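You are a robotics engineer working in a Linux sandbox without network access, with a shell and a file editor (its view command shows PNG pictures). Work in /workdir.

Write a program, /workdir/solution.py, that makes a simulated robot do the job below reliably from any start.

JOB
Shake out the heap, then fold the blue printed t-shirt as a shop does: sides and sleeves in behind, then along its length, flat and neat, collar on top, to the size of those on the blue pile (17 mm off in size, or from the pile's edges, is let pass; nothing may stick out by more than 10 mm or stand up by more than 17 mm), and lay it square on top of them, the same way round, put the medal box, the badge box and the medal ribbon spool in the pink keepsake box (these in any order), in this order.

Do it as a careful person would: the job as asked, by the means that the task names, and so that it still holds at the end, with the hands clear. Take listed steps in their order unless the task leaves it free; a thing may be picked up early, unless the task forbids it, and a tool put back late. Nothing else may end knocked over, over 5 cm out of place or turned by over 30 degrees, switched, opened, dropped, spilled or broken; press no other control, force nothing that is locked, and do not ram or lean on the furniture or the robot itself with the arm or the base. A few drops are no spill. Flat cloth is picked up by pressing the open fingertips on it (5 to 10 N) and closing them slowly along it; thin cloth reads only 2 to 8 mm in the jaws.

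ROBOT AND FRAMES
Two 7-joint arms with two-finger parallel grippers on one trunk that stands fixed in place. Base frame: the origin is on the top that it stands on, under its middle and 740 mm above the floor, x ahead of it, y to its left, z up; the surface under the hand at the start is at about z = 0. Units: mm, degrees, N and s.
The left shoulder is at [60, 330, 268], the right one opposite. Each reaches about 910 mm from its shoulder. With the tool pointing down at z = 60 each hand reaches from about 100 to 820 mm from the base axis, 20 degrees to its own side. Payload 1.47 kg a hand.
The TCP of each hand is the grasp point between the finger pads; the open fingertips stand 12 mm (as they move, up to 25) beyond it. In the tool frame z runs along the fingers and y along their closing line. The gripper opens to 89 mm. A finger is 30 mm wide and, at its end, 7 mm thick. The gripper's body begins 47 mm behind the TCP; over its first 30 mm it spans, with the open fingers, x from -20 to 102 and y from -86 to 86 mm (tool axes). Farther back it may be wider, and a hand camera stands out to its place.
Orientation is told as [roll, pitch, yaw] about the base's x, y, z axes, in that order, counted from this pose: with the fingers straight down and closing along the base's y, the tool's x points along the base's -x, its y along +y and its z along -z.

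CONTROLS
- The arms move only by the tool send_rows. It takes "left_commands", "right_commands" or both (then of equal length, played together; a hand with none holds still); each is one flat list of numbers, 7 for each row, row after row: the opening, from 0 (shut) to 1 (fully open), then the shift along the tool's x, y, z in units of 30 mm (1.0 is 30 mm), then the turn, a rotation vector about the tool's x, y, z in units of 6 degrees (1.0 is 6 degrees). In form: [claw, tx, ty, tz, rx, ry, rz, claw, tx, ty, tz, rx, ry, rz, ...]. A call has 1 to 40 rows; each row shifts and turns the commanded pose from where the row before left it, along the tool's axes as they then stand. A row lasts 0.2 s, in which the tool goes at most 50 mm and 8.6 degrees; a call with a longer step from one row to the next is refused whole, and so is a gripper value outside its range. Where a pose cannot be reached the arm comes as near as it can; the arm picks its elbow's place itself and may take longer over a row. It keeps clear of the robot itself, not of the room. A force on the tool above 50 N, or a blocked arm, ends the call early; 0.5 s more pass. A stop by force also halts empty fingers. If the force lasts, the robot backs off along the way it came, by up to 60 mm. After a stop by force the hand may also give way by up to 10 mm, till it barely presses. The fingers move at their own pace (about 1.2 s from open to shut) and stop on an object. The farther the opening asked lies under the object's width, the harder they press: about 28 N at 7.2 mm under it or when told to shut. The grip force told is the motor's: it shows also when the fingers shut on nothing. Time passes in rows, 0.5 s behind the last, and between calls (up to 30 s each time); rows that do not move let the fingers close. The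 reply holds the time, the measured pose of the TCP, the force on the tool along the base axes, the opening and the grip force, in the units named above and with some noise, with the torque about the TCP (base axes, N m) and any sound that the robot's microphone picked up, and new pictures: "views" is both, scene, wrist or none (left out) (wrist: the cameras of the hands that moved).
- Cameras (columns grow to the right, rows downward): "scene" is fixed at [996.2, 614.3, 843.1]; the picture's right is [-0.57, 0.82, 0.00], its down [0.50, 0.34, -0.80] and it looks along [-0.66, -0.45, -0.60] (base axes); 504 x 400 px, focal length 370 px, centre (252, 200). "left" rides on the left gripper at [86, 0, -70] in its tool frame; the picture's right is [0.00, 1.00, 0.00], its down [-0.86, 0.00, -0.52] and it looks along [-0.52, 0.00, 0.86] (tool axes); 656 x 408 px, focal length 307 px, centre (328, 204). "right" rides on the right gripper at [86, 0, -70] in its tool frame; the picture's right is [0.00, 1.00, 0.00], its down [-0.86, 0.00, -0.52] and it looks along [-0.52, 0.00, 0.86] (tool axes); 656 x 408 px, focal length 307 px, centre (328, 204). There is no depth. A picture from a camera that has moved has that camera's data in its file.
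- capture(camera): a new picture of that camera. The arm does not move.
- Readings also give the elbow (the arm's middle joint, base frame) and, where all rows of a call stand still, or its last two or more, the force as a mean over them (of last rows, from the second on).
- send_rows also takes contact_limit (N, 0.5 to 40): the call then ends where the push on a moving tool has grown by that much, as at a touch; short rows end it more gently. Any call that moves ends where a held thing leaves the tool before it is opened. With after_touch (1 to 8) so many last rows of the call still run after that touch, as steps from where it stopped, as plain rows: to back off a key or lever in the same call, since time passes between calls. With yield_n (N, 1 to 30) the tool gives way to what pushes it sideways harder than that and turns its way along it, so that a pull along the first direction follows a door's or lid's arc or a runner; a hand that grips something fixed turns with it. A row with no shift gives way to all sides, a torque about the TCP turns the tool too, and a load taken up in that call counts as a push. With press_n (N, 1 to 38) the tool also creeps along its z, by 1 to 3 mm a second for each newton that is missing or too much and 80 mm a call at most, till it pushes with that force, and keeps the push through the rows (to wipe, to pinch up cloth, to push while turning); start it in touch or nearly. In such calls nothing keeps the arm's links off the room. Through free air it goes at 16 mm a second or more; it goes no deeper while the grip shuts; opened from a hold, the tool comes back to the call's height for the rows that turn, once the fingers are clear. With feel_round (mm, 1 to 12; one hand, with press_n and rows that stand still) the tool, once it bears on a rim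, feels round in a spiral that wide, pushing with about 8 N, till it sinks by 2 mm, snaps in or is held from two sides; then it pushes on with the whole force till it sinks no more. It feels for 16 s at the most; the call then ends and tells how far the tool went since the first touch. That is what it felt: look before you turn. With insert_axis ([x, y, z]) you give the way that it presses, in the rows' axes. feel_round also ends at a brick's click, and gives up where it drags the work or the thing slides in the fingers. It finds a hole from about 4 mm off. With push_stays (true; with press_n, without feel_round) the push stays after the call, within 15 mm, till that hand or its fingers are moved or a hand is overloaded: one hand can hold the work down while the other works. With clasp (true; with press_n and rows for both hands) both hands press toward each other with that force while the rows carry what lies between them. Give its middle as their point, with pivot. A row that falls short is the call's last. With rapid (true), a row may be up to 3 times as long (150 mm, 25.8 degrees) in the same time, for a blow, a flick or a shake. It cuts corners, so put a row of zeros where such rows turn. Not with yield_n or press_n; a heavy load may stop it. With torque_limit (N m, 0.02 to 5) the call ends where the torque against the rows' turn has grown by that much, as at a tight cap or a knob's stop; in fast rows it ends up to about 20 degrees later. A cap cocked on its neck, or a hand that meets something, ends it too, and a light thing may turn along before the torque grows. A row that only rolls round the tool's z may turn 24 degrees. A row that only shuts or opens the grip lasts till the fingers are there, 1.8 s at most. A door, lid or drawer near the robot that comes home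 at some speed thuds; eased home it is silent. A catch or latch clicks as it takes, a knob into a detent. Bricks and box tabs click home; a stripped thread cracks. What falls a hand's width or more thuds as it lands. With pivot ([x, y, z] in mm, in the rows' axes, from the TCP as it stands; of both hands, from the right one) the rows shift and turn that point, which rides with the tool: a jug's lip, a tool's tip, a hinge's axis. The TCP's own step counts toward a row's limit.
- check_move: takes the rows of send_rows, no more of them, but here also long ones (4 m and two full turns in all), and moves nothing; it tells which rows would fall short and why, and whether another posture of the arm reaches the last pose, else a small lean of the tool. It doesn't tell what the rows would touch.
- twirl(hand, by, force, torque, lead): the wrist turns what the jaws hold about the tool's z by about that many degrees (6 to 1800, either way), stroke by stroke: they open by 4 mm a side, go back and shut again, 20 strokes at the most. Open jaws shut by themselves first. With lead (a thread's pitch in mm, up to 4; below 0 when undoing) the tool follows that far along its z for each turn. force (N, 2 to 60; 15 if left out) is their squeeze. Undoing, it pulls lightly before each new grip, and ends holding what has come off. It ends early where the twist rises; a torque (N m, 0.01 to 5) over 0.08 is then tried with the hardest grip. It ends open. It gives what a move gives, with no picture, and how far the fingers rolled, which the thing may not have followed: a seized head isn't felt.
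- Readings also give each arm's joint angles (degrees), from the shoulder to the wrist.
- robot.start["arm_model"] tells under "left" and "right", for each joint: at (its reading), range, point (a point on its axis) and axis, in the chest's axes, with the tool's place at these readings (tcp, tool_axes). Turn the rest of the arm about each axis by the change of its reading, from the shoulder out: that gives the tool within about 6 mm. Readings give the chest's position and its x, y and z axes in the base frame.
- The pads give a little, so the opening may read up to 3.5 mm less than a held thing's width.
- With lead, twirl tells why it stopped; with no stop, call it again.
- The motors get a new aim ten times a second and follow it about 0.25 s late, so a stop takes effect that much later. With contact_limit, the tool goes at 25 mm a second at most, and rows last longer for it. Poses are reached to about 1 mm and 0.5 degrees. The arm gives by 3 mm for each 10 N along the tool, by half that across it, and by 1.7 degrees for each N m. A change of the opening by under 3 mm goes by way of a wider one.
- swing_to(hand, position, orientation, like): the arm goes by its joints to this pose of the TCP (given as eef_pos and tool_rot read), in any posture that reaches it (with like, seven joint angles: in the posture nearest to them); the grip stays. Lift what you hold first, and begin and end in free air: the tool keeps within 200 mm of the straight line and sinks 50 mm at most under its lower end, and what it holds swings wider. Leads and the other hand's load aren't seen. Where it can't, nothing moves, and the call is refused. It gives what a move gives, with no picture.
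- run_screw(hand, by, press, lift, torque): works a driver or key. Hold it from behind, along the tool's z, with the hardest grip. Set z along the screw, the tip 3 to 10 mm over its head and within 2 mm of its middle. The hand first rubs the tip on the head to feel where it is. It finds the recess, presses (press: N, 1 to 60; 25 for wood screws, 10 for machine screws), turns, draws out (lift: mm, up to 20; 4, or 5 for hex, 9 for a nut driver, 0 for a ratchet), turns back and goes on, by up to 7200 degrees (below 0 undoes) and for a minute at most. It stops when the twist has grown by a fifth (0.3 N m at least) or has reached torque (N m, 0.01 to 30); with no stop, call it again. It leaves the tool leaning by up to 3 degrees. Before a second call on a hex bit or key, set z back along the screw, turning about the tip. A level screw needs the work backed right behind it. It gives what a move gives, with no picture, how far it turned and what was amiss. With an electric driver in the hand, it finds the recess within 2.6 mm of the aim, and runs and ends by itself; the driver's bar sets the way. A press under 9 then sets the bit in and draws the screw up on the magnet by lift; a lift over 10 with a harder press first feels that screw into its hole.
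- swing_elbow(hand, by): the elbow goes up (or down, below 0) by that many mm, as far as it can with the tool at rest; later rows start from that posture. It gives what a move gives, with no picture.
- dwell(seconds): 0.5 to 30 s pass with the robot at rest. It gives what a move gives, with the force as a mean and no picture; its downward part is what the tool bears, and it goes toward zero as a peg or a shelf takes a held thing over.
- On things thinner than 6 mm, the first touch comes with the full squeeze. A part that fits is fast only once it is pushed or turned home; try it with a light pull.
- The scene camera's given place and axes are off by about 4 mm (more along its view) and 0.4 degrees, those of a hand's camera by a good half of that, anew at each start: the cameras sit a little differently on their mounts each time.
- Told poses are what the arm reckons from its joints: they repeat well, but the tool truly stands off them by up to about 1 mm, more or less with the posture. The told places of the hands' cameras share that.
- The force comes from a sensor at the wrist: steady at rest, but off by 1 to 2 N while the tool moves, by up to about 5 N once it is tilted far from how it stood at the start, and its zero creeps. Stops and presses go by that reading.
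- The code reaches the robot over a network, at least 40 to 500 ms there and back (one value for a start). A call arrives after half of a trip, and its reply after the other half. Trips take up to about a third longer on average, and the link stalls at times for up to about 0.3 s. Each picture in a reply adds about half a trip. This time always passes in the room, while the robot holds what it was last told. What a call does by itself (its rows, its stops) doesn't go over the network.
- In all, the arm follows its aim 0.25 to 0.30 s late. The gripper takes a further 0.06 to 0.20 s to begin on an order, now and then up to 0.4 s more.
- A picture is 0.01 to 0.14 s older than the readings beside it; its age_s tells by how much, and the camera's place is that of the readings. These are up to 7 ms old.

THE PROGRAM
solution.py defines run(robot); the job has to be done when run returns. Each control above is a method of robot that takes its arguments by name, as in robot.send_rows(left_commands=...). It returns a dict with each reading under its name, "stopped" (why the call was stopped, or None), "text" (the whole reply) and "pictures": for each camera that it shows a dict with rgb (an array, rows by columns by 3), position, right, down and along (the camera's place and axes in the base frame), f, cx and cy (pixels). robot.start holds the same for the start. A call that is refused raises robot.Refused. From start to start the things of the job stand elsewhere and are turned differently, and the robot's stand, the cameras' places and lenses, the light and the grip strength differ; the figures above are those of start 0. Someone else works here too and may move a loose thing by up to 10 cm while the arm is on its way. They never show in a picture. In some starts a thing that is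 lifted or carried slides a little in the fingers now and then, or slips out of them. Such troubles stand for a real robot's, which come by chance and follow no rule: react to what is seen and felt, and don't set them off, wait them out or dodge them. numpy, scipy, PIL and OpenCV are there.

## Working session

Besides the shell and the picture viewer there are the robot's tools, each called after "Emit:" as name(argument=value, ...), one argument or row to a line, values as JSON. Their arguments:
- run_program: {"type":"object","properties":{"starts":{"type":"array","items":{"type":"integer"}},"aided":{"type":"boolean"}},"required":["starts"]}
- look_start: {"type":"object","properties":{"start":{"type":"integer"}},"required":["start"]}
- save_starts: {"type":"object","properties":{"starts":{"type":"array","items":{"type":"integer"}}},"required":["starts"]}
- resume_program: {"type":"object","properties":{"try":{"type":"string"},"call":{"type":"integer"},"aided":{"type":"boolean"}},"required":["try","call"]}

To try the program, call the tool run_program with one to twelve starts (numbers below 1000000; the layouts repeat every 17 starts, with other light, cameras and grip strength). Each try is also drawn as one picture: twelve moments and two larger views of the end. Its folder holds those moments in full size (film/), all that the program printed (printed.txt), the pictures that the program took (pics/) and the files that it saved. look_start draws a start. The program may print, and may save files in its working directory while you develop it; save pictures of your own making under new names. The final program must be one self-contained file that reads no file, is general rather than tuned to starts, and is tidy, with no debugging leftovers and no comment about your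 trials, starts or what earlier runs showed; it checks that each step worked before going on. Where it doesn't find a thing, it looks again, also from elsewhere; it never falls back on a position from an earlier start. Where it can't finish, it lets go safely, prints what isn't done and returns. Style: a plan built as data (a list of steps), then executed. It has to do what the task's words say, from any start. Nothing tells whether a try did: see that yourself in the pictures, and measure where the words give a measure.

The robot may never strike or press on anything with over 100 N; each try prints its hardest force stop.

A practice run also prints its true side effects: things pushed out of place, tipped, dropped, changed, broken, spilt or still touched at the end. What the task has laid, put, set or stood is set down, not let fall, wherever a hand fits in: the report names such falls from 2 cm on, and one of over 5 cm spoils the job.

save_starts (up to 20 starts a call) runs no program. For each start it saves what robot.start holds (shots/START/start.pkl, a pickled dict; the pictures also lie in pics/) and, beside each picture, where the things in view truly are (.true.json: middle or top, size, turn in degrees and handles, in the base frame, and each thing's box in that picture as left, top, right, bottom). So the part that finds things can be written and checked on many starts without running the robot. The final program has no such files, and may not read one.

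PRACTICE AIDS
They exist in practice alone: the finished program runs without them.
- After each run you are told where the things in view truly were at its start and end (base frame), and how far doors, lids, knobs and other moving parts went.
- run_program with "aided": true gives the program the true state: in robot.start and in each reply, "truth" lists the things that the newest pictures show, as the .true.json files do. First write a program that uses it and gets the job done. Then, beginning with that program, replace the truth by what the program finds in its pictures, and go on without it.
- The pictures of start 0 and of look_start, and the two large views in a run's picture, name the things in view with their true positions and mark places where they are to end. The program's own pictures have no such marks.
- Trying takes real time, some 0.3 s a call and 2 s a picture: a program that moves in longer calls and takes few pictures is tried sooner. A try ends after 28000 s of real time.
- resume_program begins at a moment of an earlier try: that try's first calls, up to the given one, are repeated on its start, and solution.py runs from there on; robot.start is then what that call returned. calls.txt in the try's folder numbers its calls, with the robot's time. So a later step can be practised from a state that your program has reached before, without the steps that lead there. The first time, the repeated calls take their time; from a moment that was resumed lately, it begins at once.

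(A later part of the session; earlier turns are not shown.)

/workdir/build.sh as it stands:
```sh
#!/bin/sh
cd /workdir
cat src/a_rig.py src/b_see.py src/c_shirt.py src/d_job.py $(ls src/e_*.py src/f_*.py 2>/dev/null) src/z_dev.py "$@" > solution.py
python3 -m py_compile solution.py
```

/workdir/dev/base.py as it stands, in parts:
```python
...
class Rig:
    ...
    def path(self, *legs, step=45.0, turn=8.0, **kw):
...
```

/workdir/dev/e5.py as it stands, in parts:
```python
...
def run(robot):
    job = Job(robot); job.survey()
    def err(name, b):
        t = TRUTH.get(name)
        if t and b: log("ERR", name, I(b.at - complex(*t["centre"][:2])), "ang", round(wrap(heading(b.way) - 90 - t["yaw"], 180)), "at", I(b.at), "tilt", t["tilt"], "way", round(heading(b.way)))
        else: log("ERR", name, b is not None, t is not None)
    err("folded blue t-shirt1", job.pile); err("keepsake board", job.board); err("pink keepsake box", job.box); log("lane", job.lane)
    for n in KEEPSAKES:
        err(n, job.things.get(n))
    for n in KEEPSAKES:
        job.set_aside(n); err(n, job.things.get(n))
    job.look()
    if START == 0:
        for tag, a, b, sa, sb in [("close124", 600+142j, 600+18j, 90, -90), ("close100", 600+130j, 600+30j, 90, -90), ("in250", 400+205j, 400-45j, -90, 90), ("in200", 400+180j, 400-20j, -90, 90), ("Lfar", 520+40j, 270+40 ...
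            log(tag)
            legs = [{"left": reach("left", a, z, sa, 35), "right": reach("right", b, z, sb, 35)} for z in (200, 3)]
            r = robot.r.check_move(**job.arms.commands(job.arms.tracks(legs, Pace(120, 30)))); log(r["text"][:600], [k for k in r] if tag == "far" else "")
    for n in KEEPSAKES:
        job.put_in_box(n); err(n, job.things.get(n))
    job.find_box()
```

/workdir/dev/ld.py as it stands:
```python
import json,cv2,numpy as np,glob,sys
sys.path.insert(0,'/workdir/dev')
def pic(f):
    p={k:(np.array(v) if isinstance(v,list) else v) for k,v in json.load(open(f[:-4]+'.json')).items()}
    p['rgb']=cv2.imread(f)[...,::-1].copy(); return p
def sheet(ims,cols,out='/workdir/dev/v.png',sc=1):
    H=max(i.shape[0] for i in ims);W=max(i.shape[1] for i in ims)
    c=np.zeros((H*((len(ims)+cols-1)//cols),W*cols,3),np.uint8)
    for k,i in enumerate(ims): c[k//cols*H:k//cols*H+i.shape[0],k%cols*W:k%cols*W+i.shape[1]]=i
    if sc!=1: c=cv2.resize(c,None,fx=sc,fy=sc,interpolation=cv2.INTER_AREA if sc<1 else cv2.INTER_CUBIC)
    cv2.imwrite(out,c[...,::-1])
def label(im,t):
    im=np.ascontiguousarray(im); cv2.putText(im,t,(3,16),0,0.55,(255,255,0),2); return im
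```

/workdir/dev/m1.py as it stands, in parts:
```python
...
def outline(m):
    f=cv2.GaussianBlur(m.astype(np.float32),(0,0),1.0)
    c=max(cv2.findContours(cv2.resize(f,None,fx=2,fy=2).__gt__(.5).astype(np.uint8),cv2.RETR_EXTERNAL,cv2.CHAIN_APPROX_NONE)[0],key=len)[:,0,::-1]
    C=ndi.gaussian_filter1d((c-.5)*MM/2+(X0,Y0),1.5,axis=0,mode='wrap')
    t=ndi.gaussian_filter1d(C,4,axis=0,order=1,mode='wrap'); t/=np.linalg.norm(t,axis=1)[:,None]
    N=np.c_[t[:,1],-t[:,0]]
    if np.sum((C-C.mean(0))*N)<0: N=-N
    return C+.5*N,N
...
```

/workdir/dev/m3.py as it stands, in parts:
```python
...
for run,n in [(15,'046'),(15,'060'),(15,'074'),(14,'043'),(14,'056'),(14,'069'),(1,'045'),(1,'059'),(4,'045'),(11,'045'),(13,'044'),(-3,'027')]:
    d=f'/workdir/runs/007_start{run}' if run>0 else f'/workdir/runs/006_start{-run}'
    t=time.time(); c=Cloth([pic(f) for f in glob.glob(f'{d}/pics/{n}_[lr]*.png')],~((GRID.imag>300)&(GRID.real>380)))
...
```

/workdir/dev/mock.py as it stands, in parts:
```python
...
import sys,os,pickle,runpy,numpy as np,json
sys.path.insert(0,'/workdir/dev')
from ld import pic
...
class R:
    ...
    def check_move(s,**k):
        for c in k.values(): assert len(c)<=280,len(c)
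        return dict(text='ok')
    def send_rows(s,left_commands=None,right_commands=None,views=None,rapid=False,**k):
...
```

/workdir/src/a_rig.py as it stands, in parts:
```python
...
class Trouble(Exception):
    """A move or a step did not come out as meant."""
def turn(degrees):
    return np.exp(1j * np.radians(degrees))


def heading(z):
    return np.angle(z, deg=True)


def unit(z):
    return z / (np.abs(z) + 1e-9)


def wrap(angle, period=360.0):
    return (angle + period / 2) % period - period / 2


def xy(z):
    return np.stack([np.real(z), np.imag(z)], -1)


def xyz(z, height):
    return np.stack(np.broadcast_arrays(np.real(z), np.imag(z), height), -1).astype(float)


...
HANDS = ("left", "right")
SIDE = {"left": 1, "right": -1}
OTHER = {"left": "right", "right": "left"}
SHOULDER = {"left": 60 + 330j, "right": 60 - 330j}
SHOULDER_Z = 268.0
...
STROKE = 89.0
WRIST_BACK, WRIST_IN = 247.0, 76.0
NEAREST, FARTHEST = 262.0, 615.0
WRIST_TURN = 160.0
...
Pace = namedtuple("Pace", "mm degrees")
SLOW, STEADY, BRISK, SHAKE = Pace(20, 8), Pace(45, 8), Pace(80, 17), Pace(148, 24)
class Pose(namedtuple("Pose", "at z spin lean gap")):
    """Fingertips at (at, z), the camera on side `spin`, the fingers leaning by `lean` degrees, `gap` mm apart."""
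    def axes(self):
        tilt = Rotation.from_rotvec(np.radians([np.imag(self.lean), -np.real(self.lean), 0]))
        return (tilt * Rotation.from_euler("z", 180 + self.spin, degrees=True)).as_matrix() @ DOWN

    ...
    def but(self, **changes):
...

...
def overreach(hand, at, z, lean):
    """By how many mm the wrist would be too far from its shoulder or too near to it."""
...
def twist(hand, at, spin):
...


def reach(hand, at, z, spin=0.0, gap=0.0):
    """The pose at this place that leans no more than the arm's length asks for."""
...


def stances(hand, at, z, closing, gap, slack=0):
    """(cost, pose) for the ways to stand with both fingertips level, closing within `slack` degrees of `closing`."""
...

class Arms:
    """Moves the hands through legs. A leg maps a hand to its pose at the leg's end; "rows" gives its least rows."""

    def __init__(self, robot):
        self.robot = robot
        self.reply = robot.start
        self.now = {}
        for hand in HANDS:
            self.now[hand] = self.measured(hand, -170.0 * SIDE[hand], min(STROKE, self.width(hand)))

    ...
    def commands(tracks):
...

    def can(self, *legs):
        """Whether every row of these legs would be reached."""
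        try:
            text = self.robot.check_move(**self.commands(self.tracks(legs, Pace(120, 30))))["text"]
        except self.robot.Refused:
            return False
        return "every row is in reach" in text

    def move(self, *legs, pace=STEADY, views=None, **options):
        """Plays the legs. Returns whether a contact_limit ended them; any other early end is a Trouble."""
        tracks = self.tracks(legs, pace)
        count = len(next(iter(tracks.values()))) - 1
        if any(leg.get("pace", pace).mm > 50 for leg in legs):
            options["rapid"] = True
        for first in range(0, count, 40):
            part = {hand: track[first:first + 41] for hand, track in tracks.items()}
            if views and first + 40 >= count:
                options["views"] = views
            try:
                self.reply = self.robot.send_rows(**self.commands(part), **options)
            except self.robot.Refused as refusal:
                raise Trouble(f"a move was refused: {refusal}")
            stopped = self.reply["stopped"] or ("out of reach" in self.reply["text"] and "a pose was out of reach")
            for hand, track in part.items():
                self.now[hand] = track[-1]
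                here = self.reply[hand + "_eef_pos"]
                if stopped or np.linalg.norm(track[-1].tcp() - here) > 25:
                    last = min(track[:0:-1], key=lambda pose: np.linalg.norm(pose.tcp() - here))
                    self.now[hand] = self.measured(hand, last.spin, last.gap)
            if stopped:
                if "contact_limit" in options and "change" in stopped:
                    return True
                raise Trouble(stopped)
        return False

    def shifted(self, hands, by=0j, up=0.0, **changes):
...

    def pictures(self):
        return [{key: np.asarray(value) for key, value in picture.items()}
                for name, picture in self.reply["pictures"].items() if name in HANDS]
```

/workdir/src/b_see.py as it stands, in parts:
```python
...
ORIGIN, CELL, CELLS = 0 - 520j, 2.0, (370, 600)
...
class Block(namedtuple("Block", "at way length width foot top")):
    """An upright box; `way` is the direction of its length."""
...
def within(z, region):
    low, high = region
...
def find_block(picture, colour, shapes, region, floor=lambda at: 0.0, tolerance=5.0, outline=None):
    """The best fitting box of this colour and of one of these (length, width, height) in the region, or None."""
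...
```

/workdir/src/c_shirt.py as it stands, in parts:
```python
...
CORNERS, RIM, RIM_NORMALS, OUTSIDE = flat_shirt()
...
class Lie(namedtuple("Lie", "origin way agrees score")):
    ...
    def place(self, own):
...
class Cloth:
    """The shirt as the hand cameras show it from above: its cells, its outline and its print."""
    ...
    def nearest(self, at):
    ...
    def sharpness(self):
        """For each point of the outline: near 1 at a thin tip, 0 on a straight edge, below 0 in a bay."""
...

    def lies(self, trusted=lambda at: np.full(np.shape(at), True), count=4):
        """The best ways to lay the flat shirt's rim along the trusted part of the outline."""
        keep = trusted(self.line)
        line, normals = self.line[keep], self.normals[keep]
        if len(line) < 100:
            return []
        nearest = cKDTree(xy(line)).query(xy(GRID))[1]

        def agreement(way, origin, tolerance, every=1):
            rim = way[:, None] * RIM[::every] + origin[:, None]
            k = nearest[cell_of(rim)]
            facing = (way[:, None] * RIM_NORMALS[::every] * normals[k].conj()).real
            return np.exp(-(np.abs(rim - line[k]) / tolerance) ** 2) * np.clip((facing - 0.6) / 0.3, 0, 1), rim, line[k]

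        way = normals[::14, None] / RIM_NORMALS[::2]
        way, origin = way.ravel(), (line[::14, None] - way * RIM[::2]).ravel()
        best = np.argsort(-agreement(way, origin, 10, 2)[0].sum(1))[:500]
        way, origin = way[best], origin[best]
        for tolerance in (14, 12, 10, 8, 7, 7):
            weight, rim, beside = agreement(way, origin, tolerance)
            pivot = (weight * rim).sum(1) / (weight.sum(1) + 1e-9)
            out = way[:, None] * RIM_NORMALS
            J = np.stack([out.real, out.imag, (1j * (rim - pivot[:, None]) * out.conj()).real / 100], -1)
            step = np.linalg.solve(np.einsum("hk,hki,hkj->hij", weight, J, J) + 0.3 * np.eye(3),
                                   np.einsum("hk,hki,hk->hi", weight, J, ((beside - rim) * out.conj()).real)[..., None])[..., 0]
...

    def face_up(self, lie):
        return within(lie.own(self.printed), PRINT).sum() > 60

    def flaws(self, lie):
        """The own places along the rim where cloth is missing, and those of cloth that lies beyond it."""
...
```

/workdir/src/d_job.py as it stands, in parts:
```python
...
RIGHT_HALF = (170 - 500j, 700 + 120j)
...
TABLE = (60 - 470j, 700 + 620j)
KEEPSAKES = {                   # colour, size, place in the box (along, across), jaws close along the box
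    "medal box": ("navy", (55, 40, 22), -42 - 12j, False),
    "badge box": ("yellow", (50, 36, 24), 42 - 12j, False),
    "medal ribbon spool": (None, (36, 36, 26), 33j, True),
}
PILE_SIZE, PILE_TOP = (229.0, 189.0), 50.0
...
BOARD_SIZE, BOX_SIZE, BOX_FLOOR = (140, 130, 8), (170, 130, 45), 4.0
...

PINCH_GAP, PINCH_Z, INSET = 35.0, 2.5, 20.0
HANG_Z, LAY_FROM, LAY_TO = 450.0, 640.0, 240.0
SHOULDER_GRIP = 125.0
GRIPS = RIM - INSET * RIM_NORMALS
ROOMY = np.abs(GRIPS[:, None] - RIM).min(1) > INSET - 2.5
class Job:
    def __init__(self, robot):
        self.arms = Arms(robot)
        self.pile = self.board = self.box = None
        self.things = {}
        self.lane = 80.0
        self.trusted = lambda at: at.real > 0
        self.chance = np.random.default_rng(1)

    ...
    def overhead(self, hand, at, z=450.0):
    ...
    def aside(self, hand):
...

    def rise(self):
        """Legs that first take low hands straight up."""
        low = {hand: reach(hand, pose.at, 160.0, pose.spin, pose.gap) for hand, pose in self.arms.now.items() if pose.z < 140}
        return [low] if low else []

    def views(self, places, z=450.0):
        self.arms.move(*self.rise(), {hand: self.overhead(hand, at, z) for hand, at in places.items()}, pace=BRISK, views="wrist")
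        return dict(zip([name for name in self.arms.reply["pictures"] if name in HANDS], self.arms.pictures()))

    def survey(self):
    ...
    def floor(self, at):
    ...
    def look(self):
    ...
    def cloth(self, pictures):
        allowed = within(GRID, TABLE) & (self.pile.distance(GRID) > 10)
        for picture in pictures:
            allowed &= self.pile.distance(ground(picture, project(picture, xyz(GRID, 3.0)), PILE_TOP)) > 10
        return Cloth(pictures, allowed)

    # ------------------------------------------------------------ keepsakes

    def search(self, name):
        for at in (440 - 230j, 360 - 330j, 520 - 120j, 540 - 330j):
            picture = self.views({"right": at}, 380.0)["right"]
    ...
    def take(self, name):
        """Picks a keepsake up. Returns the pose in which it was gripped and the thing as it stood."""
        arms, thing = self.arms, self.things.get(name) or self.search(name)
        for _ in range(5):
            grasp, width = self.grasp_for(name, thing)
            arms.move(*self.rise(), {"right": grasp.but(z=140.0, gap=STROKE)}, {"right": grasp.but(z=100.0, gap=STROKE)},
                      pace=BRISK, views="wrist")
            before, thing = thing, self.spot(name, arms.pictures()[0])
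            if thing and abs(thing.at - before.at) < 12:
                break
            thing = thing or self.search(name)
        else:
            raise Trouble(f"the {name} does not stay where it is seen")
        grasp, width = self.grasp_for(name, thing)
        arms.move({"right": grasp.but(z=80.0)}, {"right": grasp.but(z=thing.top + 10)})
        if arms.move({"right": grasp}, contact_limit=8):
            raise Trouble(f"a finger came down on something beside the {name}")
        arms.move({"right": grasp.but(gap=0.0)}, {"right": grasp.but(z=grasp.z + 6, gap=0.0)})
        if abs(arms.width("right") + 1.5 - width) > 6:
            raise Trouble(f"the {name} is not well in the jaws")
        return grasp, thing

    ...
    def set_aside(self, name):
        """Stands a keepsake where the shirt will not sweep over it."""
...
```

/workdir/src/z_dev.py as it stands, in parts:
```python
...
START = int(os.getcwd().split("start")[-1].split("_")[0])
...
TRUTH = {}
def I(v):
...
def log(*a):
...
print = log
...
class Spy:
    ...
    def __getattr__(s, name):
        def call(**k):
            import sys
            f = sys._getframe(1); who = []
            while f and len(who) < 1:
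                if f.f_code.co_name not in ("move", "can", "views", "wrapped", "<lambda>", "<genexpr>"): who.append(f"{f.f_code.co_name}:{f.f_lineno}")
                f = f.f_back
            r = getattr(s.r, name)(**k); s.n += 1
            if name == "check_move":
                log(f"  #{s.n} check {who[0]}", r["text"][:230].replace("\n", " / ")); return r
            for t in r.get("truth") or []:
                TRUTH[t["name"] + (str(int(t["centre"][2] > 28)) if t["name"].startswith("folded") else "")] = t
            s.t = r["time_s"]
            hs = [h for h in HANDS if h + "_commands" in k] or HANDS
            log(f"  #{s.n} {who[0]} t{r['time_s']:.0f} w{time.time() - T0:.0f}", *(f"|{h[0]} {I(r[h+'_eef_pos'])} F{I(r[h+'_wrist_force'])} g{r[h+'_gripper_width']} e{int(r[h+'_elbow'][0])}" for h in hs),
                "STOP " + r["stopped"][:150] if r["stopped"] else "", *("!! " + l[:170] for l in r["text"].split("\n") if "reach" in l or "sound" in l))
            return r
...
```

```bash
cd /workdir; python3 - <<'EOF'
s=open('src/a_rig.py').read()
s=s.replace('''class Arms:
''','''def hull(hand, pose):
    """Centres and radii of balls that cover an arm."""
    R, tcp, shoulder = pose.axes(), pose.tcp(), xyz(SHOULDER[hand], SHOULDER_Z)
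    head = tcp - WRIST_BACK * R[:, 2]
    inward = np.cross(np.cross(R[:, 2], shoulder - head), R[:, 2])
    wrist = head + WRIST_IN * inward / np.linalg.norm(inward)
    span = np.linalg.norm(wrist - shoulder)
    way = (wrist - shoulder) / span
    up = np.cross(np.cross(way, (0, 0, 1)), way)
    along = (UPPER_ARM ** 2 - FOREARM ** 2 + span ** 2) / (2 * span)
    elbow = shoulder + along * way + np.sqrt(max(0, UPPER_ARM ** 2 - along ** 2)) * up / np.linalg.norm(up)
    half = 40 + 0.18 * pose.gap
    rods = [(tcp + R @ (0, -pose.gap / 2, 10), tcp + R @ (0, pose.gap / 2, 10), 18, 2),
            (tcp + R @ (0, -half, -55), tcp + R @ (0, half, -55), 32, 4),
            (tcp + R @ (30, 0, -70), tcp + R @ (78, 0, -70), 32, 3),
            (tcp + R @ (0, 0, -100), tcp + R @ (0, 0, -160), 46, 3),
            (tcp + R @ (0, 0, -190), head, 54, 3), (head, wrist, 54, 3), (wrist, elbow, 58, 10)]
    return (np.vstack([np.linspace(a, b, count) for a, b, _, count in rods]),
            np.concatenate([[radius] * count for _, _, radius, count in rods]))


def clearance(poses):
    (a, ra), (b, rb) = (hull(hand, poses[hand]) for hand in HANDS)
    return (np.linalg.norm(a[:, None] - b, axis=2) - ra[:, None] - rb).min()


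class Arms:
''')
s=s.replace('WRIST_BACK, WRIST_IN = 247.0, 76.0','WRIST_BACK, WRIST_IN, UPPER_ARM, FOREARM = 247.0, 76.0, 297.0, 351.0')
a=s.index('    def can('); b=s.index('    def move(')
s=s[:a]+'''    def apart(self, legs, margin=0.0):
        """Whether the arms keep clear of each other along these legs."""
        tracks = self.tracks([{**leg, "pace": Pace(35, 15)} for leg in legs], None)
        least = min(margin, clearance(self.now) - 2)
        return all(clearance({**self.now, **dict(zip(tracks, poses))}) > least for poses in zip(*tracks.values()))

    def can(self, legs):
        """Whether these legs can be played to their end."""
        if not self.apart(legs, 10.0):
            return False
        tracks = self.tracks([{**leg, "pace": Pace(140, 40), "rows": 1} for leg in legs], None)
        try:
            return "every row is in reach" in self.robot.check_move(**self.commands({h: t[:41] for h, t in tracks.items()}))["text"]
        except self.robot.Refused:
            return False

    def route(self, goal):
        """Legs through free air to the goal: low hands first go up, and the arms keep apart."""
        up = {hand: reach(hand, pose.at, 150.0, pose.spin, pose.gap) if pose.z < 130 and hand in goal else pose
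              for hand, pose in self.now.items()}
        start = [{hand: up[hand] for hand in goal}] if any(up[hand] is not self.now[hand] for hand in goal) else []

        def via(place):
            return [{hand: reach(hand, place(up[hand].at, pose.at, SIDE[hand]), max(pose.z, 150.0), pose.spin, pose.gap)
                     for hand, pose in goal.items()}]

        detours = [[], via(lambda a, b, side: complex(a.real, b.imag)), via(lambda a, b, side: complex(b.real, a.imag)),
                   via(lambda a, b, side: complex(a.real, 60 + 230 * side)) + via(lambda a, b, side: complex(b.real, 60 + 230 * side))]
        for margin in (10.0, 0.0):
            for detour in detours:
                if self.apart(start + detour + [goal], margin):
                    return start + detour + [goal]
        return start + [goal]

'''+s[b:]
s=s.replace('''        tracks = self.tracks(legs, pace)
        count''','''        if not self.apart(legs):
            raise Trouble("the arms would meet")
        tracks = self.tracks(legs, pace)
        count''')
open('src/a_rig.py','w').write(s)

s=open('src/d_job.py').read()
a=s.index('    def rise('); b=s.index('    def views(')
s=s[:a]+s[b:]
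s=s.replace('''self.arms.move(*self.rise(), {hand: self.overhead(hand, at, z) for hand, at in places.items()}, pace=BRISK, views="wrist")''','''goal = {hand: self.overhead(hand, at, z) for hand, at in places.items()}
        self.arms.move(*self.arms.route(goal), pace=BRISK, views="wrist")''')
s=s.replace('''*self.rise(), {"right": grasp.but(z=140.0, gap=STROKE)}, {"right"''','''*arms.route({"right": grasp.but(z=140.0, gap=STROKE)}), {"right"''')
s=s.replace('''        return Cloth(pictures, allowed)
''','''        return Cloth(pictures, allowed)

    def find_board(self):
        picture = self.views({"right": self.board.at - 30 if self.board else 450 - 160j}, 380.0)["right"]
        self.board = find_block(picture, "laden wood", [BOARD_SIZE], RIGHT_HALF) or self.board
''')
s=s.replace('''PINCH_GAP, PINCH_Z''','''PINCH_GAP, PINCH_Z''')
open('src/d_job.py','w').write(s)

s=open('src/c_shirt.py').read()
s=s.replace('count=4):','count=4, near=None):')
s=s.replace('''        way = normals[::14, None] / RIM_NORMALS[::2]
        way, origin = way.ravel(), (line[::14, None] - way * RIM[::2]).ravel()
''','''        if near:
            shifts = (np.arange(-40, 41, 10)[:, None] + 1j * np.arange(-40, 41, 10)).reshape(-1, 1)
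            way = near.way * turn(np.arange(-12, 13, 3)) + 0 * shifts
            way, origin = way.ravel(), (near.place(215j) + shifts - way * 215j).ravel()
        else:
            way = normals[::14, None] / RIM_NORMALS[::2]
            way, origin = way.ravel(), (line[::14, None] - way * RIM[::2]).ravel()
''')
s=s.replace('''    def face_up(''','''    def bare(self, lie):
        """For each point of the rim, whether it lies open on the outline."""
        distance, k = cKDTree(xy(self.line)).query(xy(lie.place(RIM)))
        return (distance < 9) & ((lie.way * RIM_NORMALS * self.normals[k].conj()).real > 0.8)

    def face_up(''')
open('src/c_shirt.py','w').write(s)
EOF
cat > src/e_open.py <<'EOF'

    # ------------------------------------------------------------ handling cloth

    def pinch_poses(self, hand, at, closing, slack=30, gap=PINCH_GAP, surface=None):
        """(cost, pose) for the ways to pinch here with both fingertips on the same level surface."""
        ways = []
        for cost, pose in stances(hand, at, PINCH_Z, closing, gap, slack):
            sweep = at + turn(pose.spin) * (np.array([-16, 0, 16])[:, None] + 1j * (gap / 2 + 9) * np.array([-1, 0, 1])).ravel()
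            floors = {self.floor(z) for z in sweep} if surface is None else {surface}
            solids = [self.box, *self.things.values()] + [self.pile] * (surface is None)
            if len(floors) == 1 and within(sweep, TABLE).all() and min(solid.distance(sweep).min() for solid in solids) > 18:
                ways.append((cost, pose.but(z=floors.pop() + PINCH_Z + 13 * np.sin(np.radians(abs(pose.lean))))))
        return ways

    def approach(self, spots, idle=True):
        others = {hand: self.aside(hand) for hand in HANDS if idle and hand not in spots}
        above = {hand: pose.but(z=pose.z + 150) for hand, pose in spots.items()}
        return self.arms.route({**above, **others}) + [{hand: pose.but(z=pose.z + 45) for hand, pose in spots.items()}]

    def pinch(self, spots, idle=True, shift=None, lift=50.0):
        """Presses the fingertips on the cloth and shuts them. With `shift` one finger stands and the other comes to it."""
        arms = self.arms
        arms.move(*self.approach(spots, idle), {**spots, "pace": SLOW}, pace=BRISK)
        legs = []
        if shift:
            spots = {hand: pose.but(at=pose.at + shift * pose.gap / 2, gap=3.0) for hand, pose in spots.items()}
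            legs = [{**spots, "rows": 4}]
        shut = {hand: pose.but(gap=0.0) for hand, pose in spots.items()}
        arms.move(*legs, shut, {hand: pose.but(z=pose.z + lift) for hand, pose in shut.items()}, pace=Pace(30, 8))
        if not all(self.holds(hand) for hand in spots):
            raise Trouble("the fingers shut on nothing")

    def holds(self, hand):
        return self.arms.now[hand].gap == 0 and self.arms.width(hand) > 0.8

    def let_go(self, hands, onward):
        """Opens the fingers while they go on the way the cloth was drawn, so that its edge falls forward."""
        arms = self.arms
        arms.move({**arms.shifted(hands, 16 * onward, gap=PINCH_GAP), "rows": 3}, arms.shifted(hands, 34 * onward, 8, gap=PINCH_GAP),
                  arms.shifted(hands, 44 * onward, 80, gap=PINCH_GAP))

    def put_down(self):
        """Lays down whatever cloth the hands still hold, and frees them."""
        arms = self.arms
        holding = [hand for hand in HANDS if self.holds(hand)]
        try:
            empty = {hand: self.aside(hand) for hand in HANDS if hand not in holding}
            if empty:
                arms.move(*arms.route(empty), pace=BRISK)
            if holding and max(arms.now[hand].z for hand in holding) > 120:
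                middle = np.mean([arms.now[hand].at for hand in holding])
                arms.move(*[{hand: reach(hand, complex(x, self.lane) + arms.now[hand].at - middle, z, arms.now[hand].spin)
                             for hand in holding} for x, z in ((500, 400.0), (320, 40.0))])
        except Trouble as trouble:
            print(f"laying the shirt down: {trouble}")
        if holding:
            arms.move(arms.shifted(holding, gap=PINCH_GAP), arms.shifted(holding, up=90, gap=PINCH_GAP))
        self.trusted = lambda at: at.real > 0

    def shake(self, hands, depth=80.0):
        top, low = self.arms.shifted(hands), self.arms.shifted(hands, up=-depth)
        return [{**leg, "pace": SHAKE} for leg in (low, top, low, top, top)]

    # ------------------------------------------------------------ opening the shirt out

    def pair(self, spots, middle, swing, span, z):
        """Both hands `span` apart about `middle`, turned by `swing` degrees from how they took hold."""
        across = unit(spots["left"].at - spots["right"].at) * turn(swing)
        return {hand: reach(hand, middle + SIDE[hand] * across * span / 2, z, spots[hand].spin + swing) for hand in HANDS}

    def lift_legs(self, spots, slant):
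        left, right = spots["left"].at, spots["right"].at
        swing, middle = wrap(90 + slant - heading(left - right)), (left + right) / 2
        goal = complex(470, self.lane - 30) if slant == 0 else complex(400, self.lane - 70)
        shares = np.linspace(0, 1, 3 + int(abs(swing) / 30))[1:]
        return swing, goal, [self.pair(spots, middle + (goal - middle) * share, swing * share, abs(left - right) - 8,
                                       150 + (HANG_Z - 150) * share) for share in shares]

    def lay_legs(self, spots, swing, span, slant):
        if slant == 0:
            lane = min(self.lane, 285 - span / 2)
            first, last = complex(LAY_FROM, lane), complex(LAY_TO + 0.1 * max(0, span - 400), lane)
        else:
            last = complex(390, self.lane - 30 * np.sign(slant) - 20)
            first = last - 260j
        legs = [self.pair(spots, first + (last - first) * share, swing, span, z)
                for share, z in ((0, HANG_Z - 20), (0.45, 215.0), (0.85, 45.0), (1, 14.0))]
        return unit(last - first), legs

    def hold_for(self, left, right, slant=0.0, closings=None):
        """Poses in which the hands can pinch at these places, lift the cloth and lay it out; None if there are none."""
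        across = 1j * unit(left - right)
        ways = [self.pinch_poses(hand, at, across, 45) for hand, at in zip(HANDS, (left, right))]
        options = sorted(((a + b, {"left": p, "right": q}) for a, p in ways[0][:5] for b, q in ways[1][:5]), key=lambda o: o[0])
        tries = 0
        for _, spots in options:
            if clearance(spots) < 10:
                continue
            swing, _, lift = self.lift_legs(spots, slant)
            lay = self.lay_legs(spots, swing, abs(left - right), slant)[1]
            if any(twist(hand, pose.at, pose.spin) > WRIST_TURN or clearance(leg) < 10 for leg in lift + lay for hand, pose in leg.items()):
                continue
            if self.arms.can(self.approach(spots) + [spots] + lift + lay):
                return spots
            tries += 1
            if tries == 2:
                break
        return None

    def spread(self, spots, slant=0.0, taut=False):
        """Lifts what both hands hold, draws it tight, shakes it and draws it down onto the table."""
        arms = self.arms
        swing, middle, lift = self.lift_legs(spots, slant)
        arms.move(*lift, pace=Pace(65, 12))
        span = abs(spots["left"].at - spots["right"].at) - 8
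        if not taut:
            arms.move(self.pair(spots, middle, swing, min(WIDEST, span + 300), HANG_Z), pace=Pace(5, 8), contact_limit=3)
            span = abs(arms.now["left"].at - arms.now["right"].at) - 8
            arms.move(self.pair(spots, middle, swing, span, HANG_Z))
        arms.move(*self.shake(HANDS))
        if not all(self.holds(hand) for hand in HANDS):
            raise Trouble("the shirt slipped from a hand")
        onward, lay = self.lay_legs(spots, swing, span + 3, slant)
        arms.move(*lay)
        end = (arms.now["left"].at + arms.now["right"].at) / 2
        self.let_go(HANDS, onward)
        self.trusted = (lambda at: at.real > end.real + 45) if slant == 0 else (lambda at: at.imag > end.imag - 200)

    def hang_by_tip(self, cloth):
        """Hangs the cloth from a tip and trails it out; the other hand then takes the far end, and both spread it."""
        arms = self.arms
        worth = cloth.sharpness() + 0.3 * self.trusted(cloth.line) + 0.1 * np.cos(heading(cloth.normals) / 57.3 - self.chance.uniform(0, 7))
        hand, spot = self.tip_pinch(cloth, worth, HANDS)
        other, lane = OTHER[hand], self.lane
        self.pinch({hand: spot})
        arms.move({hand: reach(hand, spot.at, 280.0, spot.spin)}, {hand: reach(hand, complex(520, lane), 560.0)}, pace=BRISK)
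        arms.move(*self.shake([hand]), {hand: reach(hand, complex(600, lane), 540.0)}, {hand: reach(hand, complex(430, lane), 310.0)},
                  {hand: reach(hand, complex(230, lane), 60.0), other: self.overhead(other, complex(500, lane - 190 * SIDE[hand]), 380.0)},
                  pace=Pace(60, 12), views="wrist")
        if not self.holds(hand):
            raise Trouble("the shirt slipped from the hand")
        cloth = self.cloth([dict(zip([name for name in arms.reply["pictures"] if name in HANDS], arms.pictures()))[other]])
        worth = np.abs(cloth.line - arms.now[hand].at) / 100 + cloth.sharpness() - 9 * (cloth.line.real < 380)
        _, tail = self.tip_pinch(cloth, worth, [other], holder=hand)
        self.pinch({other: tail}, idle=False)
        spots = {hand: arms.now[hand], other: tail}
        swing = wrap(90 - heading(spots["left"].at - spots["right"].at))
        self.spread({side: pose.but(spin=-swing) for side, pose in spots.items()})

    def tip_pinch(self, cloth, worth, hands, holder=None):
        """The hand and the pose for the worthiest point of the outline that can be pinched."""
        worth = worth.copy()
        for _ in range(12):
            tip = cloth.line[np.argmax(worth)]
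            inward = cloth.inward(tip)
            at = tip + (INSET + 2) * inward
            for hand in sorted(hands, key=lambda hand: -SIDE[hand] * (at.imag - 40)):
                for _, pose in self.pinch_poses(hand, at, 1j * inward, 90)[:2]:
                    if self.arms.can(self.approach({hand: pose}, holder is None) + [{hand: pose}]):
                        return hand, pose
            worth[np.abs(cloth.line - tip) < 25] = -99
        raise Trouble("no tip of the shirt can be pinched")

    def grip_place(self, cloth, lie, k):
        """Where the k-th grip lies, going by the edge that is really seen there."""
        rim = lie.place(RIM[k])
        return lie.place(GRIPS[k]) + cloth.nearest(rim) - rim

    def by_shoulders(self, cloth, lie):
        """Takes both shoulders if they lie open. If that would leave the print up, the shirt is first laid sideways."""
        bare = cloth.bare(lie) & ROOMY & (RIM.imag < 70)
        picks = []
        for side in (1, -1):
            costs = np.abs(side * GRIPS.real - SHOULDER_GRIP) + 999 * ~bare
            picks.append([k for k in np.argsort(costs)[:9] if costs[k] < 45][::4])
        for a, b in [(a, b) for a in picks[0] for b in picks[1]]:
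            right, left = self.grip_place(cloth, lie, a), self.grip_place(cloth, lie, b)
            if cloth.face_up(lie):
                left, right = right, left
            swing = wrap(heading(left - right) - 90)
            for left, right, slant in ((left, right, 0.0), (right, left, -SIDEWAYS * np.sign(swing)), (right, left, SIDEWAYS * np.sign(swing))):
                spots = abs(wrap(heading(left - right) - 90)) < 125 and self.hold_for(left, right, slant)
                if spots:
                    self.pinch(spots)
                    self.spread(spots, slant, taut=True)
                    return True
        return False

    def by_edge(self, cloth, lie):
        """Takes two points of the open edge from which the shirt will hang with its shoulders free."""
        k = np.flatnonzero(cloth.bare(lie) & ROOMY & self.trusted(lie.place(RIM)))
        a, b = (k[index] for index in np.triu_indices(len(k), 1))
        span, along = np.abs(GRIPS[b] - GRIPS[a]), unit(GRIPS[b] - GRIPS[a])
        corners, shoulders = (((points - GRIPS[a, None]) / along[:, None]).imag for points in (CORNERS, np.array([-125, 125]) + 57j))
        main = np.sign(corners.max(1, initial=0) + corners.min(1, initial=0))[:, None]
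        worth = (np.minimum((main * shoulders).min(1), 170) - 0.8 * (-main * corners).max(1) + 0.8 * np.minimum(span, 300)
                 - 0.3 * np.abs(wrap(heading(lie.way * along) - 90, 180)) + self.chance.uniform(0, 12, len(a)) - 999 * (span < 150))
        for _ in range(10):
            if len(worth) == 0 or worth.max() < 60:
                break
            best = np.argmax(worth)
            places = sorted((self.grip_place(cloth, lie, index) for index in (a[best], b[best])), key=lambda at: -at.imag)
            for left, right in (places, places[::-1]):
                spots = abs(wrap(heading(left - right) - 90)) < 105 and self.hold_for(left, right)
                if spots:
                    self.pinch(spots)
                    self.spread(spots, taut=lie.score > 420)
                    return True
            worth[(np.abs(GRIPS[a] - GRIPS[a[best]]) < 20) & (np.abs(GRIPS[b] - GRIPS[b[best]]) < 20)] = -999
        return False

    def ready_to_fold(self, cloth, lie):
        missing, beyond = cloth.flaws(lie)
        body = missing[(np.abs(missing.real) < 135) | (missing.imag > 215)]
        return len(body) <= 3 and len(beyond) < 30 and not cloth.face_up(lie) and abs(wrap(heading(lie.way) + 90)) < 20

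    def open_out(self):
        """Shakes the heap out till the shirt lies flat, print down, collar toward the robot."""
        self.find_board()
        self.trusted = lambda at: at.real < 0
        weak = 0
        for _ in range(ROUNDS):
            try:
                cloth = self.look()
                lie = (cloth.lies(self.trusted) or [None])[0]
                if lie and self.ready_to_fold(cloth, lie):
                    self.lie = lie
                    return
                weak = 0 if lie and lie.score > 380 else weak + 1
                if not (lie and lie.score > 230 and weak < 4 and (self.by_shoulders(cloth, lie) or self.by_edge(cloth, lie))):
                    weak = 1
                    self.hang_by_tip(cloth)
            except Trouble as trouble:
                print(f"opening the shirt out: {trouble}")
                self.put_down()
        raise Trouble("the shirt would not lie flat")
EOF
cat > src/f_fold.py <<'EOF'

    # ------------------------------------------------------------ folding

    def relook(self):
        cloth = self.look()
        self.lie = cloth.lies(near=self.lie)[0]
        return cloth

    def fold_over(self, spots, inward, radius, end_z):
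        """Pinches an edge and carries it in a low arch over a fold line that lies `radius` inward of the inner finger."""
        arms = self.arms
        self.pinch(spots, shift=inward, lift=12.0)
        start = {hand: arms.now[hand] for hand in spots}
        legs = [{hand: pose.but(at=pose.at + inward * radius * (1 - np.cos(angle)),
                                z=max(pose.z, ARCH * radius * np.sin(angle) + end_z * angle / np.pi))
                 for hand, pose in start.items()} for angle in np.linspace(0, np.pi, 9)[1:]]
        legs = [{hand: pose if overreach(hand, pose.at, pose.z, pose.lean) == 0 else reach(hand, pose.at, pose.z, pose.spin)
                 for hand, pose in leg.items()} for leg in legs]
        arms.move(*legs, pace=Pace(35, 8))
        self.let_go(list(spots), inward)

    def fold_flap(self, side, v, inset):
        """Folds the cloth that lies beyond the fold line on one side, at `v` from the neck."""
        cloth, lie = self.relook(), self.lie
        own = lie.own(cloth.line)
        edge = np.median(side * own.real[(np.abs(own.imag - v) < 12) & (side * own.real > 0)])
        inward, hand = -side * lie.way, "right" if side > 0 else "left"
        for offset in (0, -15, 15, -30, -45, -60):
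            at = lie.place(complex(side * (edge - inset + PINCH_GAP / 2), v + offset))
            ways = self.pinch_poses(hand, at, inward, 0)
            if ways:
                return self.fold_over({hand: ways[0][1]}, inward, edge - inset - FOLD_LINE, 12.0)
        raise Trouble("the shirt's side cannot be pinched")

    def fold_sides(self):
        for side in (1, -1):
            self.fold_flap(side, 140.0, 38.0)
            self.fold_flap(side, 405.0, HEM_INSET)

    def fold_length(self):
        cloth, lie = self.relook(), self.lie
        own = lie.own(cloth.line)
        hem = np.median(own.imag[(np.abs(own.real) < 70) & (own.imag > 215)])
        inward = -1j * lie.way
        spots = {}
        for hand in HANDS:
            pose = self.pinch_poses(hand, lie.place(complex(-SIDE[hand] * 62, hem - 32 + PINCH_GAP / 2)), inward, 0)
            pose = min((way for _, way in pose), key=lambda way: abs(way.spin - 90 * SIDE[hand]))
            spots[hand] = pose.but(lean=SIDE[hand] * 6 * lie.way, z=pose.z + 1)
        self.fold_over(spots, inward, hem - 32 - LENGTH_LINE, 22.0)

    def packet(self):
        """The folded shirt as a block, with `way` pointing from the collar to the fold."""
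        cloth = self.look()
        (x, y), (a, b), angle = cv2.minAreaRect(np.float32(xy(cloth.line)))
        way, length, width = max(((turn(angle + 90 * k), (a, b)[k % 2], (b, a)[k % 2]) for k in range(4)),
                                 key=lambda option: (option[0] / (1j * self.lie.way)).real)
        return Block(complex(x, y), way, length, width, 0.0, 20.0)

    def stack(self):
        arms, packet, pile = self.arms, self.packet(), self.pile
        ways = self.pinch_poses("left", packet.at + packet.way * (packet.length / 2 - FOLD_INSET), packet.way, 0, 50.0)
        swing = wrap(heading(pile.way / packet.way), 180)
        spot = min((way for _, way in ways), key=lambda way: abs(way.spin - 90))
        spin = spot.spin - 180 + swing
        self.pinch({"left": spot}, lift=30.0)
        near, far = pile.at - pile.way * pile.length / 2, pile.at + pile.way * (pile.length / 2 - 10)
        hang = PILE_TOP + packet.length
        arms.move({"left": reach("left", spot.at - 60 * packet.way, 150.0, spot.spin)},
                  {"left": reach("left", packet.at - 60 * packet.way, hang + 60, spot.spin)}, pace=Pace(35, 8))
        arms.move({"left": reach("left", near - 20 * pile.way, hang + 60, spin)}, {"left": reach("left", near - 20 * pile.way, hang + 5, spin)},
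                  {"rows": 3})
        legs = [{"left": reach("left", near + (far - near) * share, PILE_TOP + 14 + (packet.length - 14) * rise, spin)}
                for share, rise in ((0.1, 0.9), (0.4, 0.68), (0.7, 0.38), (0.92, 0.08), (1, 0))]
        arms.move(*legs, pace=Pace(25, 8))
        self.let_go(["left"], pile.way)
        self.views({"left": pile.at - 30}, 380.0)
EOF
python3 - <<'EOF'
s=open('/workdir/src/d_job.py').read()
s=s.replace('SHOULDER_GRIP = 125.0\n','SHOULDER_GRIP, WIDEST, SIDEWAYS, ROUNDS = 125.0, 540.0, 75.0, 9\nFOLD_LINE, LENGTH_LINE, ARCH, HEM_INSET, FOLD_INSET = 95.0, 228.0, 0.75, 24.0, 12.0\n')
s=s.replace('self.pile = self.board = self.box = None','self.pile = self.board = self.box = self.lie = None')
open('/workdir/src/d_job.py','w').write(s)
s=open('/workdir/src/z_dev.py').read()
s+='''
SHOT = [0, None, None]


def draw(tag="", spots=()):
    n, cloth, lie = SHOT
    im = np.ascontiguousarray(np.clip(cloth.rgb * 150, 0, 255).astype(np.uint8))
    px = lambda z: (int(((z - ORIGIN) / CELL).imag + .5), int(((z - ORIGIN) / CELL).real + .5))
    if lie:
        for z, w in zip(lie.place(RIM), cloth.bare(lie)): cv2.circle(im, px(z), 0, (0, 255, 0) if w else (255, 0, 0), -1)
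        tag += f" s{lie.score:.0f}{'U' if cloth.face_up(lie) else 'D'}"
    for h, p in spots:
        d = 1j * turn(p.spin) * p.gap / 2; cv2.line(im, px(p.at - d), px(p.at + d), (255, 255, 0) if h == "left" else (255, 0, 255), 2)
    im = im[50:355, 120:450].copy(); cv2.putText(im, f"{START}.{n} #{SPY.n} {tag}", (3, 14), 0, .45, (255, 255, 0), 1)
    cv2.imwrite(f"top{n:02d}.png", im[..., ::-1])


def hook(cls, name, after=None, before=None):
    inner = getattr(cls, name)
    def wrapped(self, *a, **k):
        if before: before(self, *a, **k)
        r = inner(self, *a, **k)
        if after: after(self, r, *a, **k)
        return r
    setattr(cls, name, wrapped)


def _cloth(job, c, *a):
    SHOT[:] = SHOT[0] + 1, c, None; t = TRUTH.get("blue printed t-shirt")
    log(f"LOOK {SHOT[0]} call {SPY.n} area {c.area:.0f}", *([f"own {I(t['own_corners'])} neck {I(t['neck'])} top {t['top_z']} open {t['lies_open']}"] if t else [])); draw()


def _lies(c, r, *a, **k):
    if r:
        SHOT[2] = r[0]; m, b = c.flaws(r[0]); log("LIE", [(int(l.score), int(heading(l.way))) for l in r[:3]], I(r[0].origin), "up" if c.face_up(r[0]) else "down", "missing", len(m), "beyond", len(b)); draw()


def _pinch(job, spots, *a, **k):
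    import sys
    who = sys._getframe(2).f_code.co_name
    log("PINCH", who, *(f"{h[0]} {I(p.at)} z{p.z:.0f} spin {p.spin:.0f} lean {abs(p.lean):.0f}" + (f" own {I(SHOT[2].own(p.at))}" if SHOT[2] else "") for h, p in spots.items())); draw(who[:9], spots.items())


hook(Job, "cloth", _cloth); hook(Cloth, "lies", _lies); hook(Job, "pinch", before=_pinch)

'''
s=s.replace('r["text"][:230]','r["text"][:110]').replace('"STOP " + r["stopped"][:150]','"STOP " + r["stopped"][:100]')
open('/workdir/src/z_dev.py','w').write(s)
EOF
cat > dev/e7.py <<'EOF'
SHOULDER_GRIP = (100.0, 125.0, 150.0)[START % 3]
ROUNDS = 7
@guarded
def run(robot):
    job = Job(robot); job.survey()
    for n in KEEPSAKES:
        job.set_aside(n)
    job.open_out(); job.fold_sides(); job.fold_length(); job.stack()
    log(TRUTH.get("blue printed t-shirt"))
EOF
cat > dev/t.py <<'EOF'
exec(''.join(open('/workdir/src/'+f).read() for f in ('a_rig.py',)))
for a,b,sa,sb in [(602+134j,604+28j,90,-90),(405+174j,410-21j,-90,90),(402+148j,404+12j,0,0),(518-122j,269+172j,0,0),(519-32j,269+82j,0,0),(460+68j,300+74j,0,0)]:
    print(round(clearance({'left':reach('left',a,150,sa,35),'right':reach('right',b,150,sb,35)})),end=' ')
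print(clearance({'left':Pose(620+142j,3,90,-6j,35),'right':Pose(620+18j,3,-90,6j,35)}))
EOF
python3 dev/t.py; sed 's/        job.set_aside(n)/        job.things.pop(n)/; s/ROUNDS = 7/ROUNDS = 5/' dev/e7.py > /tmp/e.py; ./build.sh /tmp/e.py; R=runs/007_start15/pics; time python3 dev/mock.py 15 3 $R/001 $R/001 $R/001 $R/030 $R/046 $R/060 runs/007_start1/pics/045 runs/007_start4/pics/045; grep -v "^  #" /tmp/runs/mock_start15/log.txt | cut -c1-150
```

```text
-2 -25 -21 -70 -30 -24 58.13211581691337
ok, robot time 16.0
Wed Dec 23 13:51:27 2026
LOOK 1 call 3 area 26024 own [[480,64,1],[461,114,2],[485,209,1],[546,68,1]] neck [469,148,41] top 117.0 open 0.19
opening the shirt out: no tip of the shirt can be pinched
LOOK 2 call 53 area 41760 own [[480,64,1],[461,114,2],[485,209,1],[546,68,1]] neck [469,148,41] top 117.0 open 0.19
LIE [(229, -85), (221, 77), (209, -107)] [182,195] down missing 207 beyond 78
opening the shirt out: no tip of the shirt can be pinched
LOOK 3 call 103 area 84932 own [[480,64,1],[461,114,2],[485,209,1],[546,68,1]] neck [469,148,41] top 117.0 open 0.19
LIE [(547, 130), (297, -166), (282, 108)] [376,157] down missing 137 beyond 68
opening the shirt out: no tip of the shirt can be pinched
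LOOK 4 call 194 area 99672 own [[480,64,1],[461,114,2],[485,209,1],[546,68,1]] neck [469,148,41] top 117.0 open 0.19
LIE [(634, -81), (481, 96), (412, -83)] [54,-5] down missing 110 beyond 92
opening the shirt out: no tip of the shirt can be pinched
LOOK 5 call 264 area 78200 own [[480,64,1],[461,114,2],[485,209,1],[546,68,1]] neck [469,148,41] top 117.0 open 0.19
LIE [(511, 50), (299, 69), (275, 1)] [350,-78] up missing 138 beyond 132
opening the shirt out: no tip of the shirt can be pinched
Traceback (most recent call last):
  File "/workdir/solution.py", line 1116, in run
    fn(SPY)
    ~~^^^^^
  File "/workdir/solution.py", line 1174, in run
    job.open_out(); job.fold_sides(); job.fold_length(); job.stack()
    ~~~~~~~~~~~~^^
  File "/workdir/solution.py", line 984, in open_out
    raise Trouble("the shirt would not lie flat")
<run_path>.Trouble: the shirt would not lie flat

END t 16.0 wall 16
real	0m17.312s
user	0m16.046s
sys	0m0.587s
```

```bash
cd /workdir; sed -i "s/return dict(text='ok')/return dict(text='every row is in reach')/" dev/mock.py; sed -i 's/(head, wrist, 54, 3), (wrist, elbow, 58, 10)/(head, wrist, 48, 3), (wrist, elbow, 32, 12)/' src/a_rig.py; python3 dev/t.py; ./build.sh /tmp/e.py; R=runs/007_start15/pics; time python3 dev/mock.py 15 3 $R/001 $R/001 $R/001 $R/030 $R/046 $R/060 runs/007_start1/pics/045 runs/007_start4/pics/045; grep -v "^  #" /tmp/runs/mock_start15/log.txt | grep -v LOOK | cut -c1-150; cat > dev/tops.py <<'EOF'
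import sys,glob; sys.path.insert(0,'/workdir/dev')
from ld import *
cols=int(sys.argv[1]); sc=float(sys.argv[2]); ims=[]
for a in sys.argv[3:]:
    d,_,sel=a.partition(':'); d=d if d.startswith('/') else '/workdir/runs/'+d
    F=sorted(glob.glob(d+'/top*.png'))
    if sel: F=eval('F[%s]'%sel.replace('..',':')) if '..' in sel else [f for f in F if str(int(f[-6:-4])) in sel.split(',')]
    ims+=[cv2.imread(f)[...,::-1] for f in F]
    if not sel or '..' in sel: ims+=[ims[0]*0]*(-len(ims)%cols)
sheet(ims,cols,sc=sc)
EOF
python3 dev/tops.py 6 0.7 /tmp/runs/mock_start15
```

```text
-2 -25 -21 -41 -4 0 58.13211581691337
ok, robot time 98.6
Wed Dec 23 13:52:00 2026
PINCH hang_by_tip l [459,193] z2 spin -36 lean 0
PINCH hang_by_tip r [601,136] z4 spin 33 lean 6
LIE [(427, 130), (287, -167), (275, -78)] [374,156] down missing 137 beyond 73
PINCH by_shoulders l [276,206] z3 spin -52 lean 4 own [103,41] r [399,48] z2 spin -52 lean 0 own [-98,51]
LIE [(581, -81), (538, 96), (437, -171)] [54,-3] down missing 109 beyond 90
PINCH by_edge l [430,186] z2 spin -81 lean 0 own [-131,400] r [471,-72] z2 spin -81 lean 0 own [131,402]
LIE [(418, 50), (255, -98), (252, -9)] [349,-78] up missing 138 beyond 134
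PINCH by_shoulders l [375,31] z2 spin 53 lean 0 own [100,49] r [252,-130] z2 spin 53 lean 0 own [-102,42]
LIE [(466, -25), (304, -174), (242, -113)] [74,-181] down missing 139 beyond 53
PINCH by_edge l [356,139] z2 spin 84 lean 0 own [117,410] r [327,-138] z2 spin 84 lean 0 own [210,147]
Traceback (most recent call last):
  File "/workdir/solution.py", line 1116, in run
    fn(SPY)
    ~~^^^^^
  File "/workdir/solution.py", line 1174, in run
    job.open_out(); job.fold_sides(); job.fold_length(); job.stack()
    ~~~~~~~~~~~~^^
  File "/workdir/solution.py", line 984, in open_out
    raise Trouble("the shirt would not lie flat")
<run_path>.Trouble: the shirt would not lie flat

END t 98.6 wall 4
real	0m5.035s
user	0m4.656s
sys	0m0.309s
```

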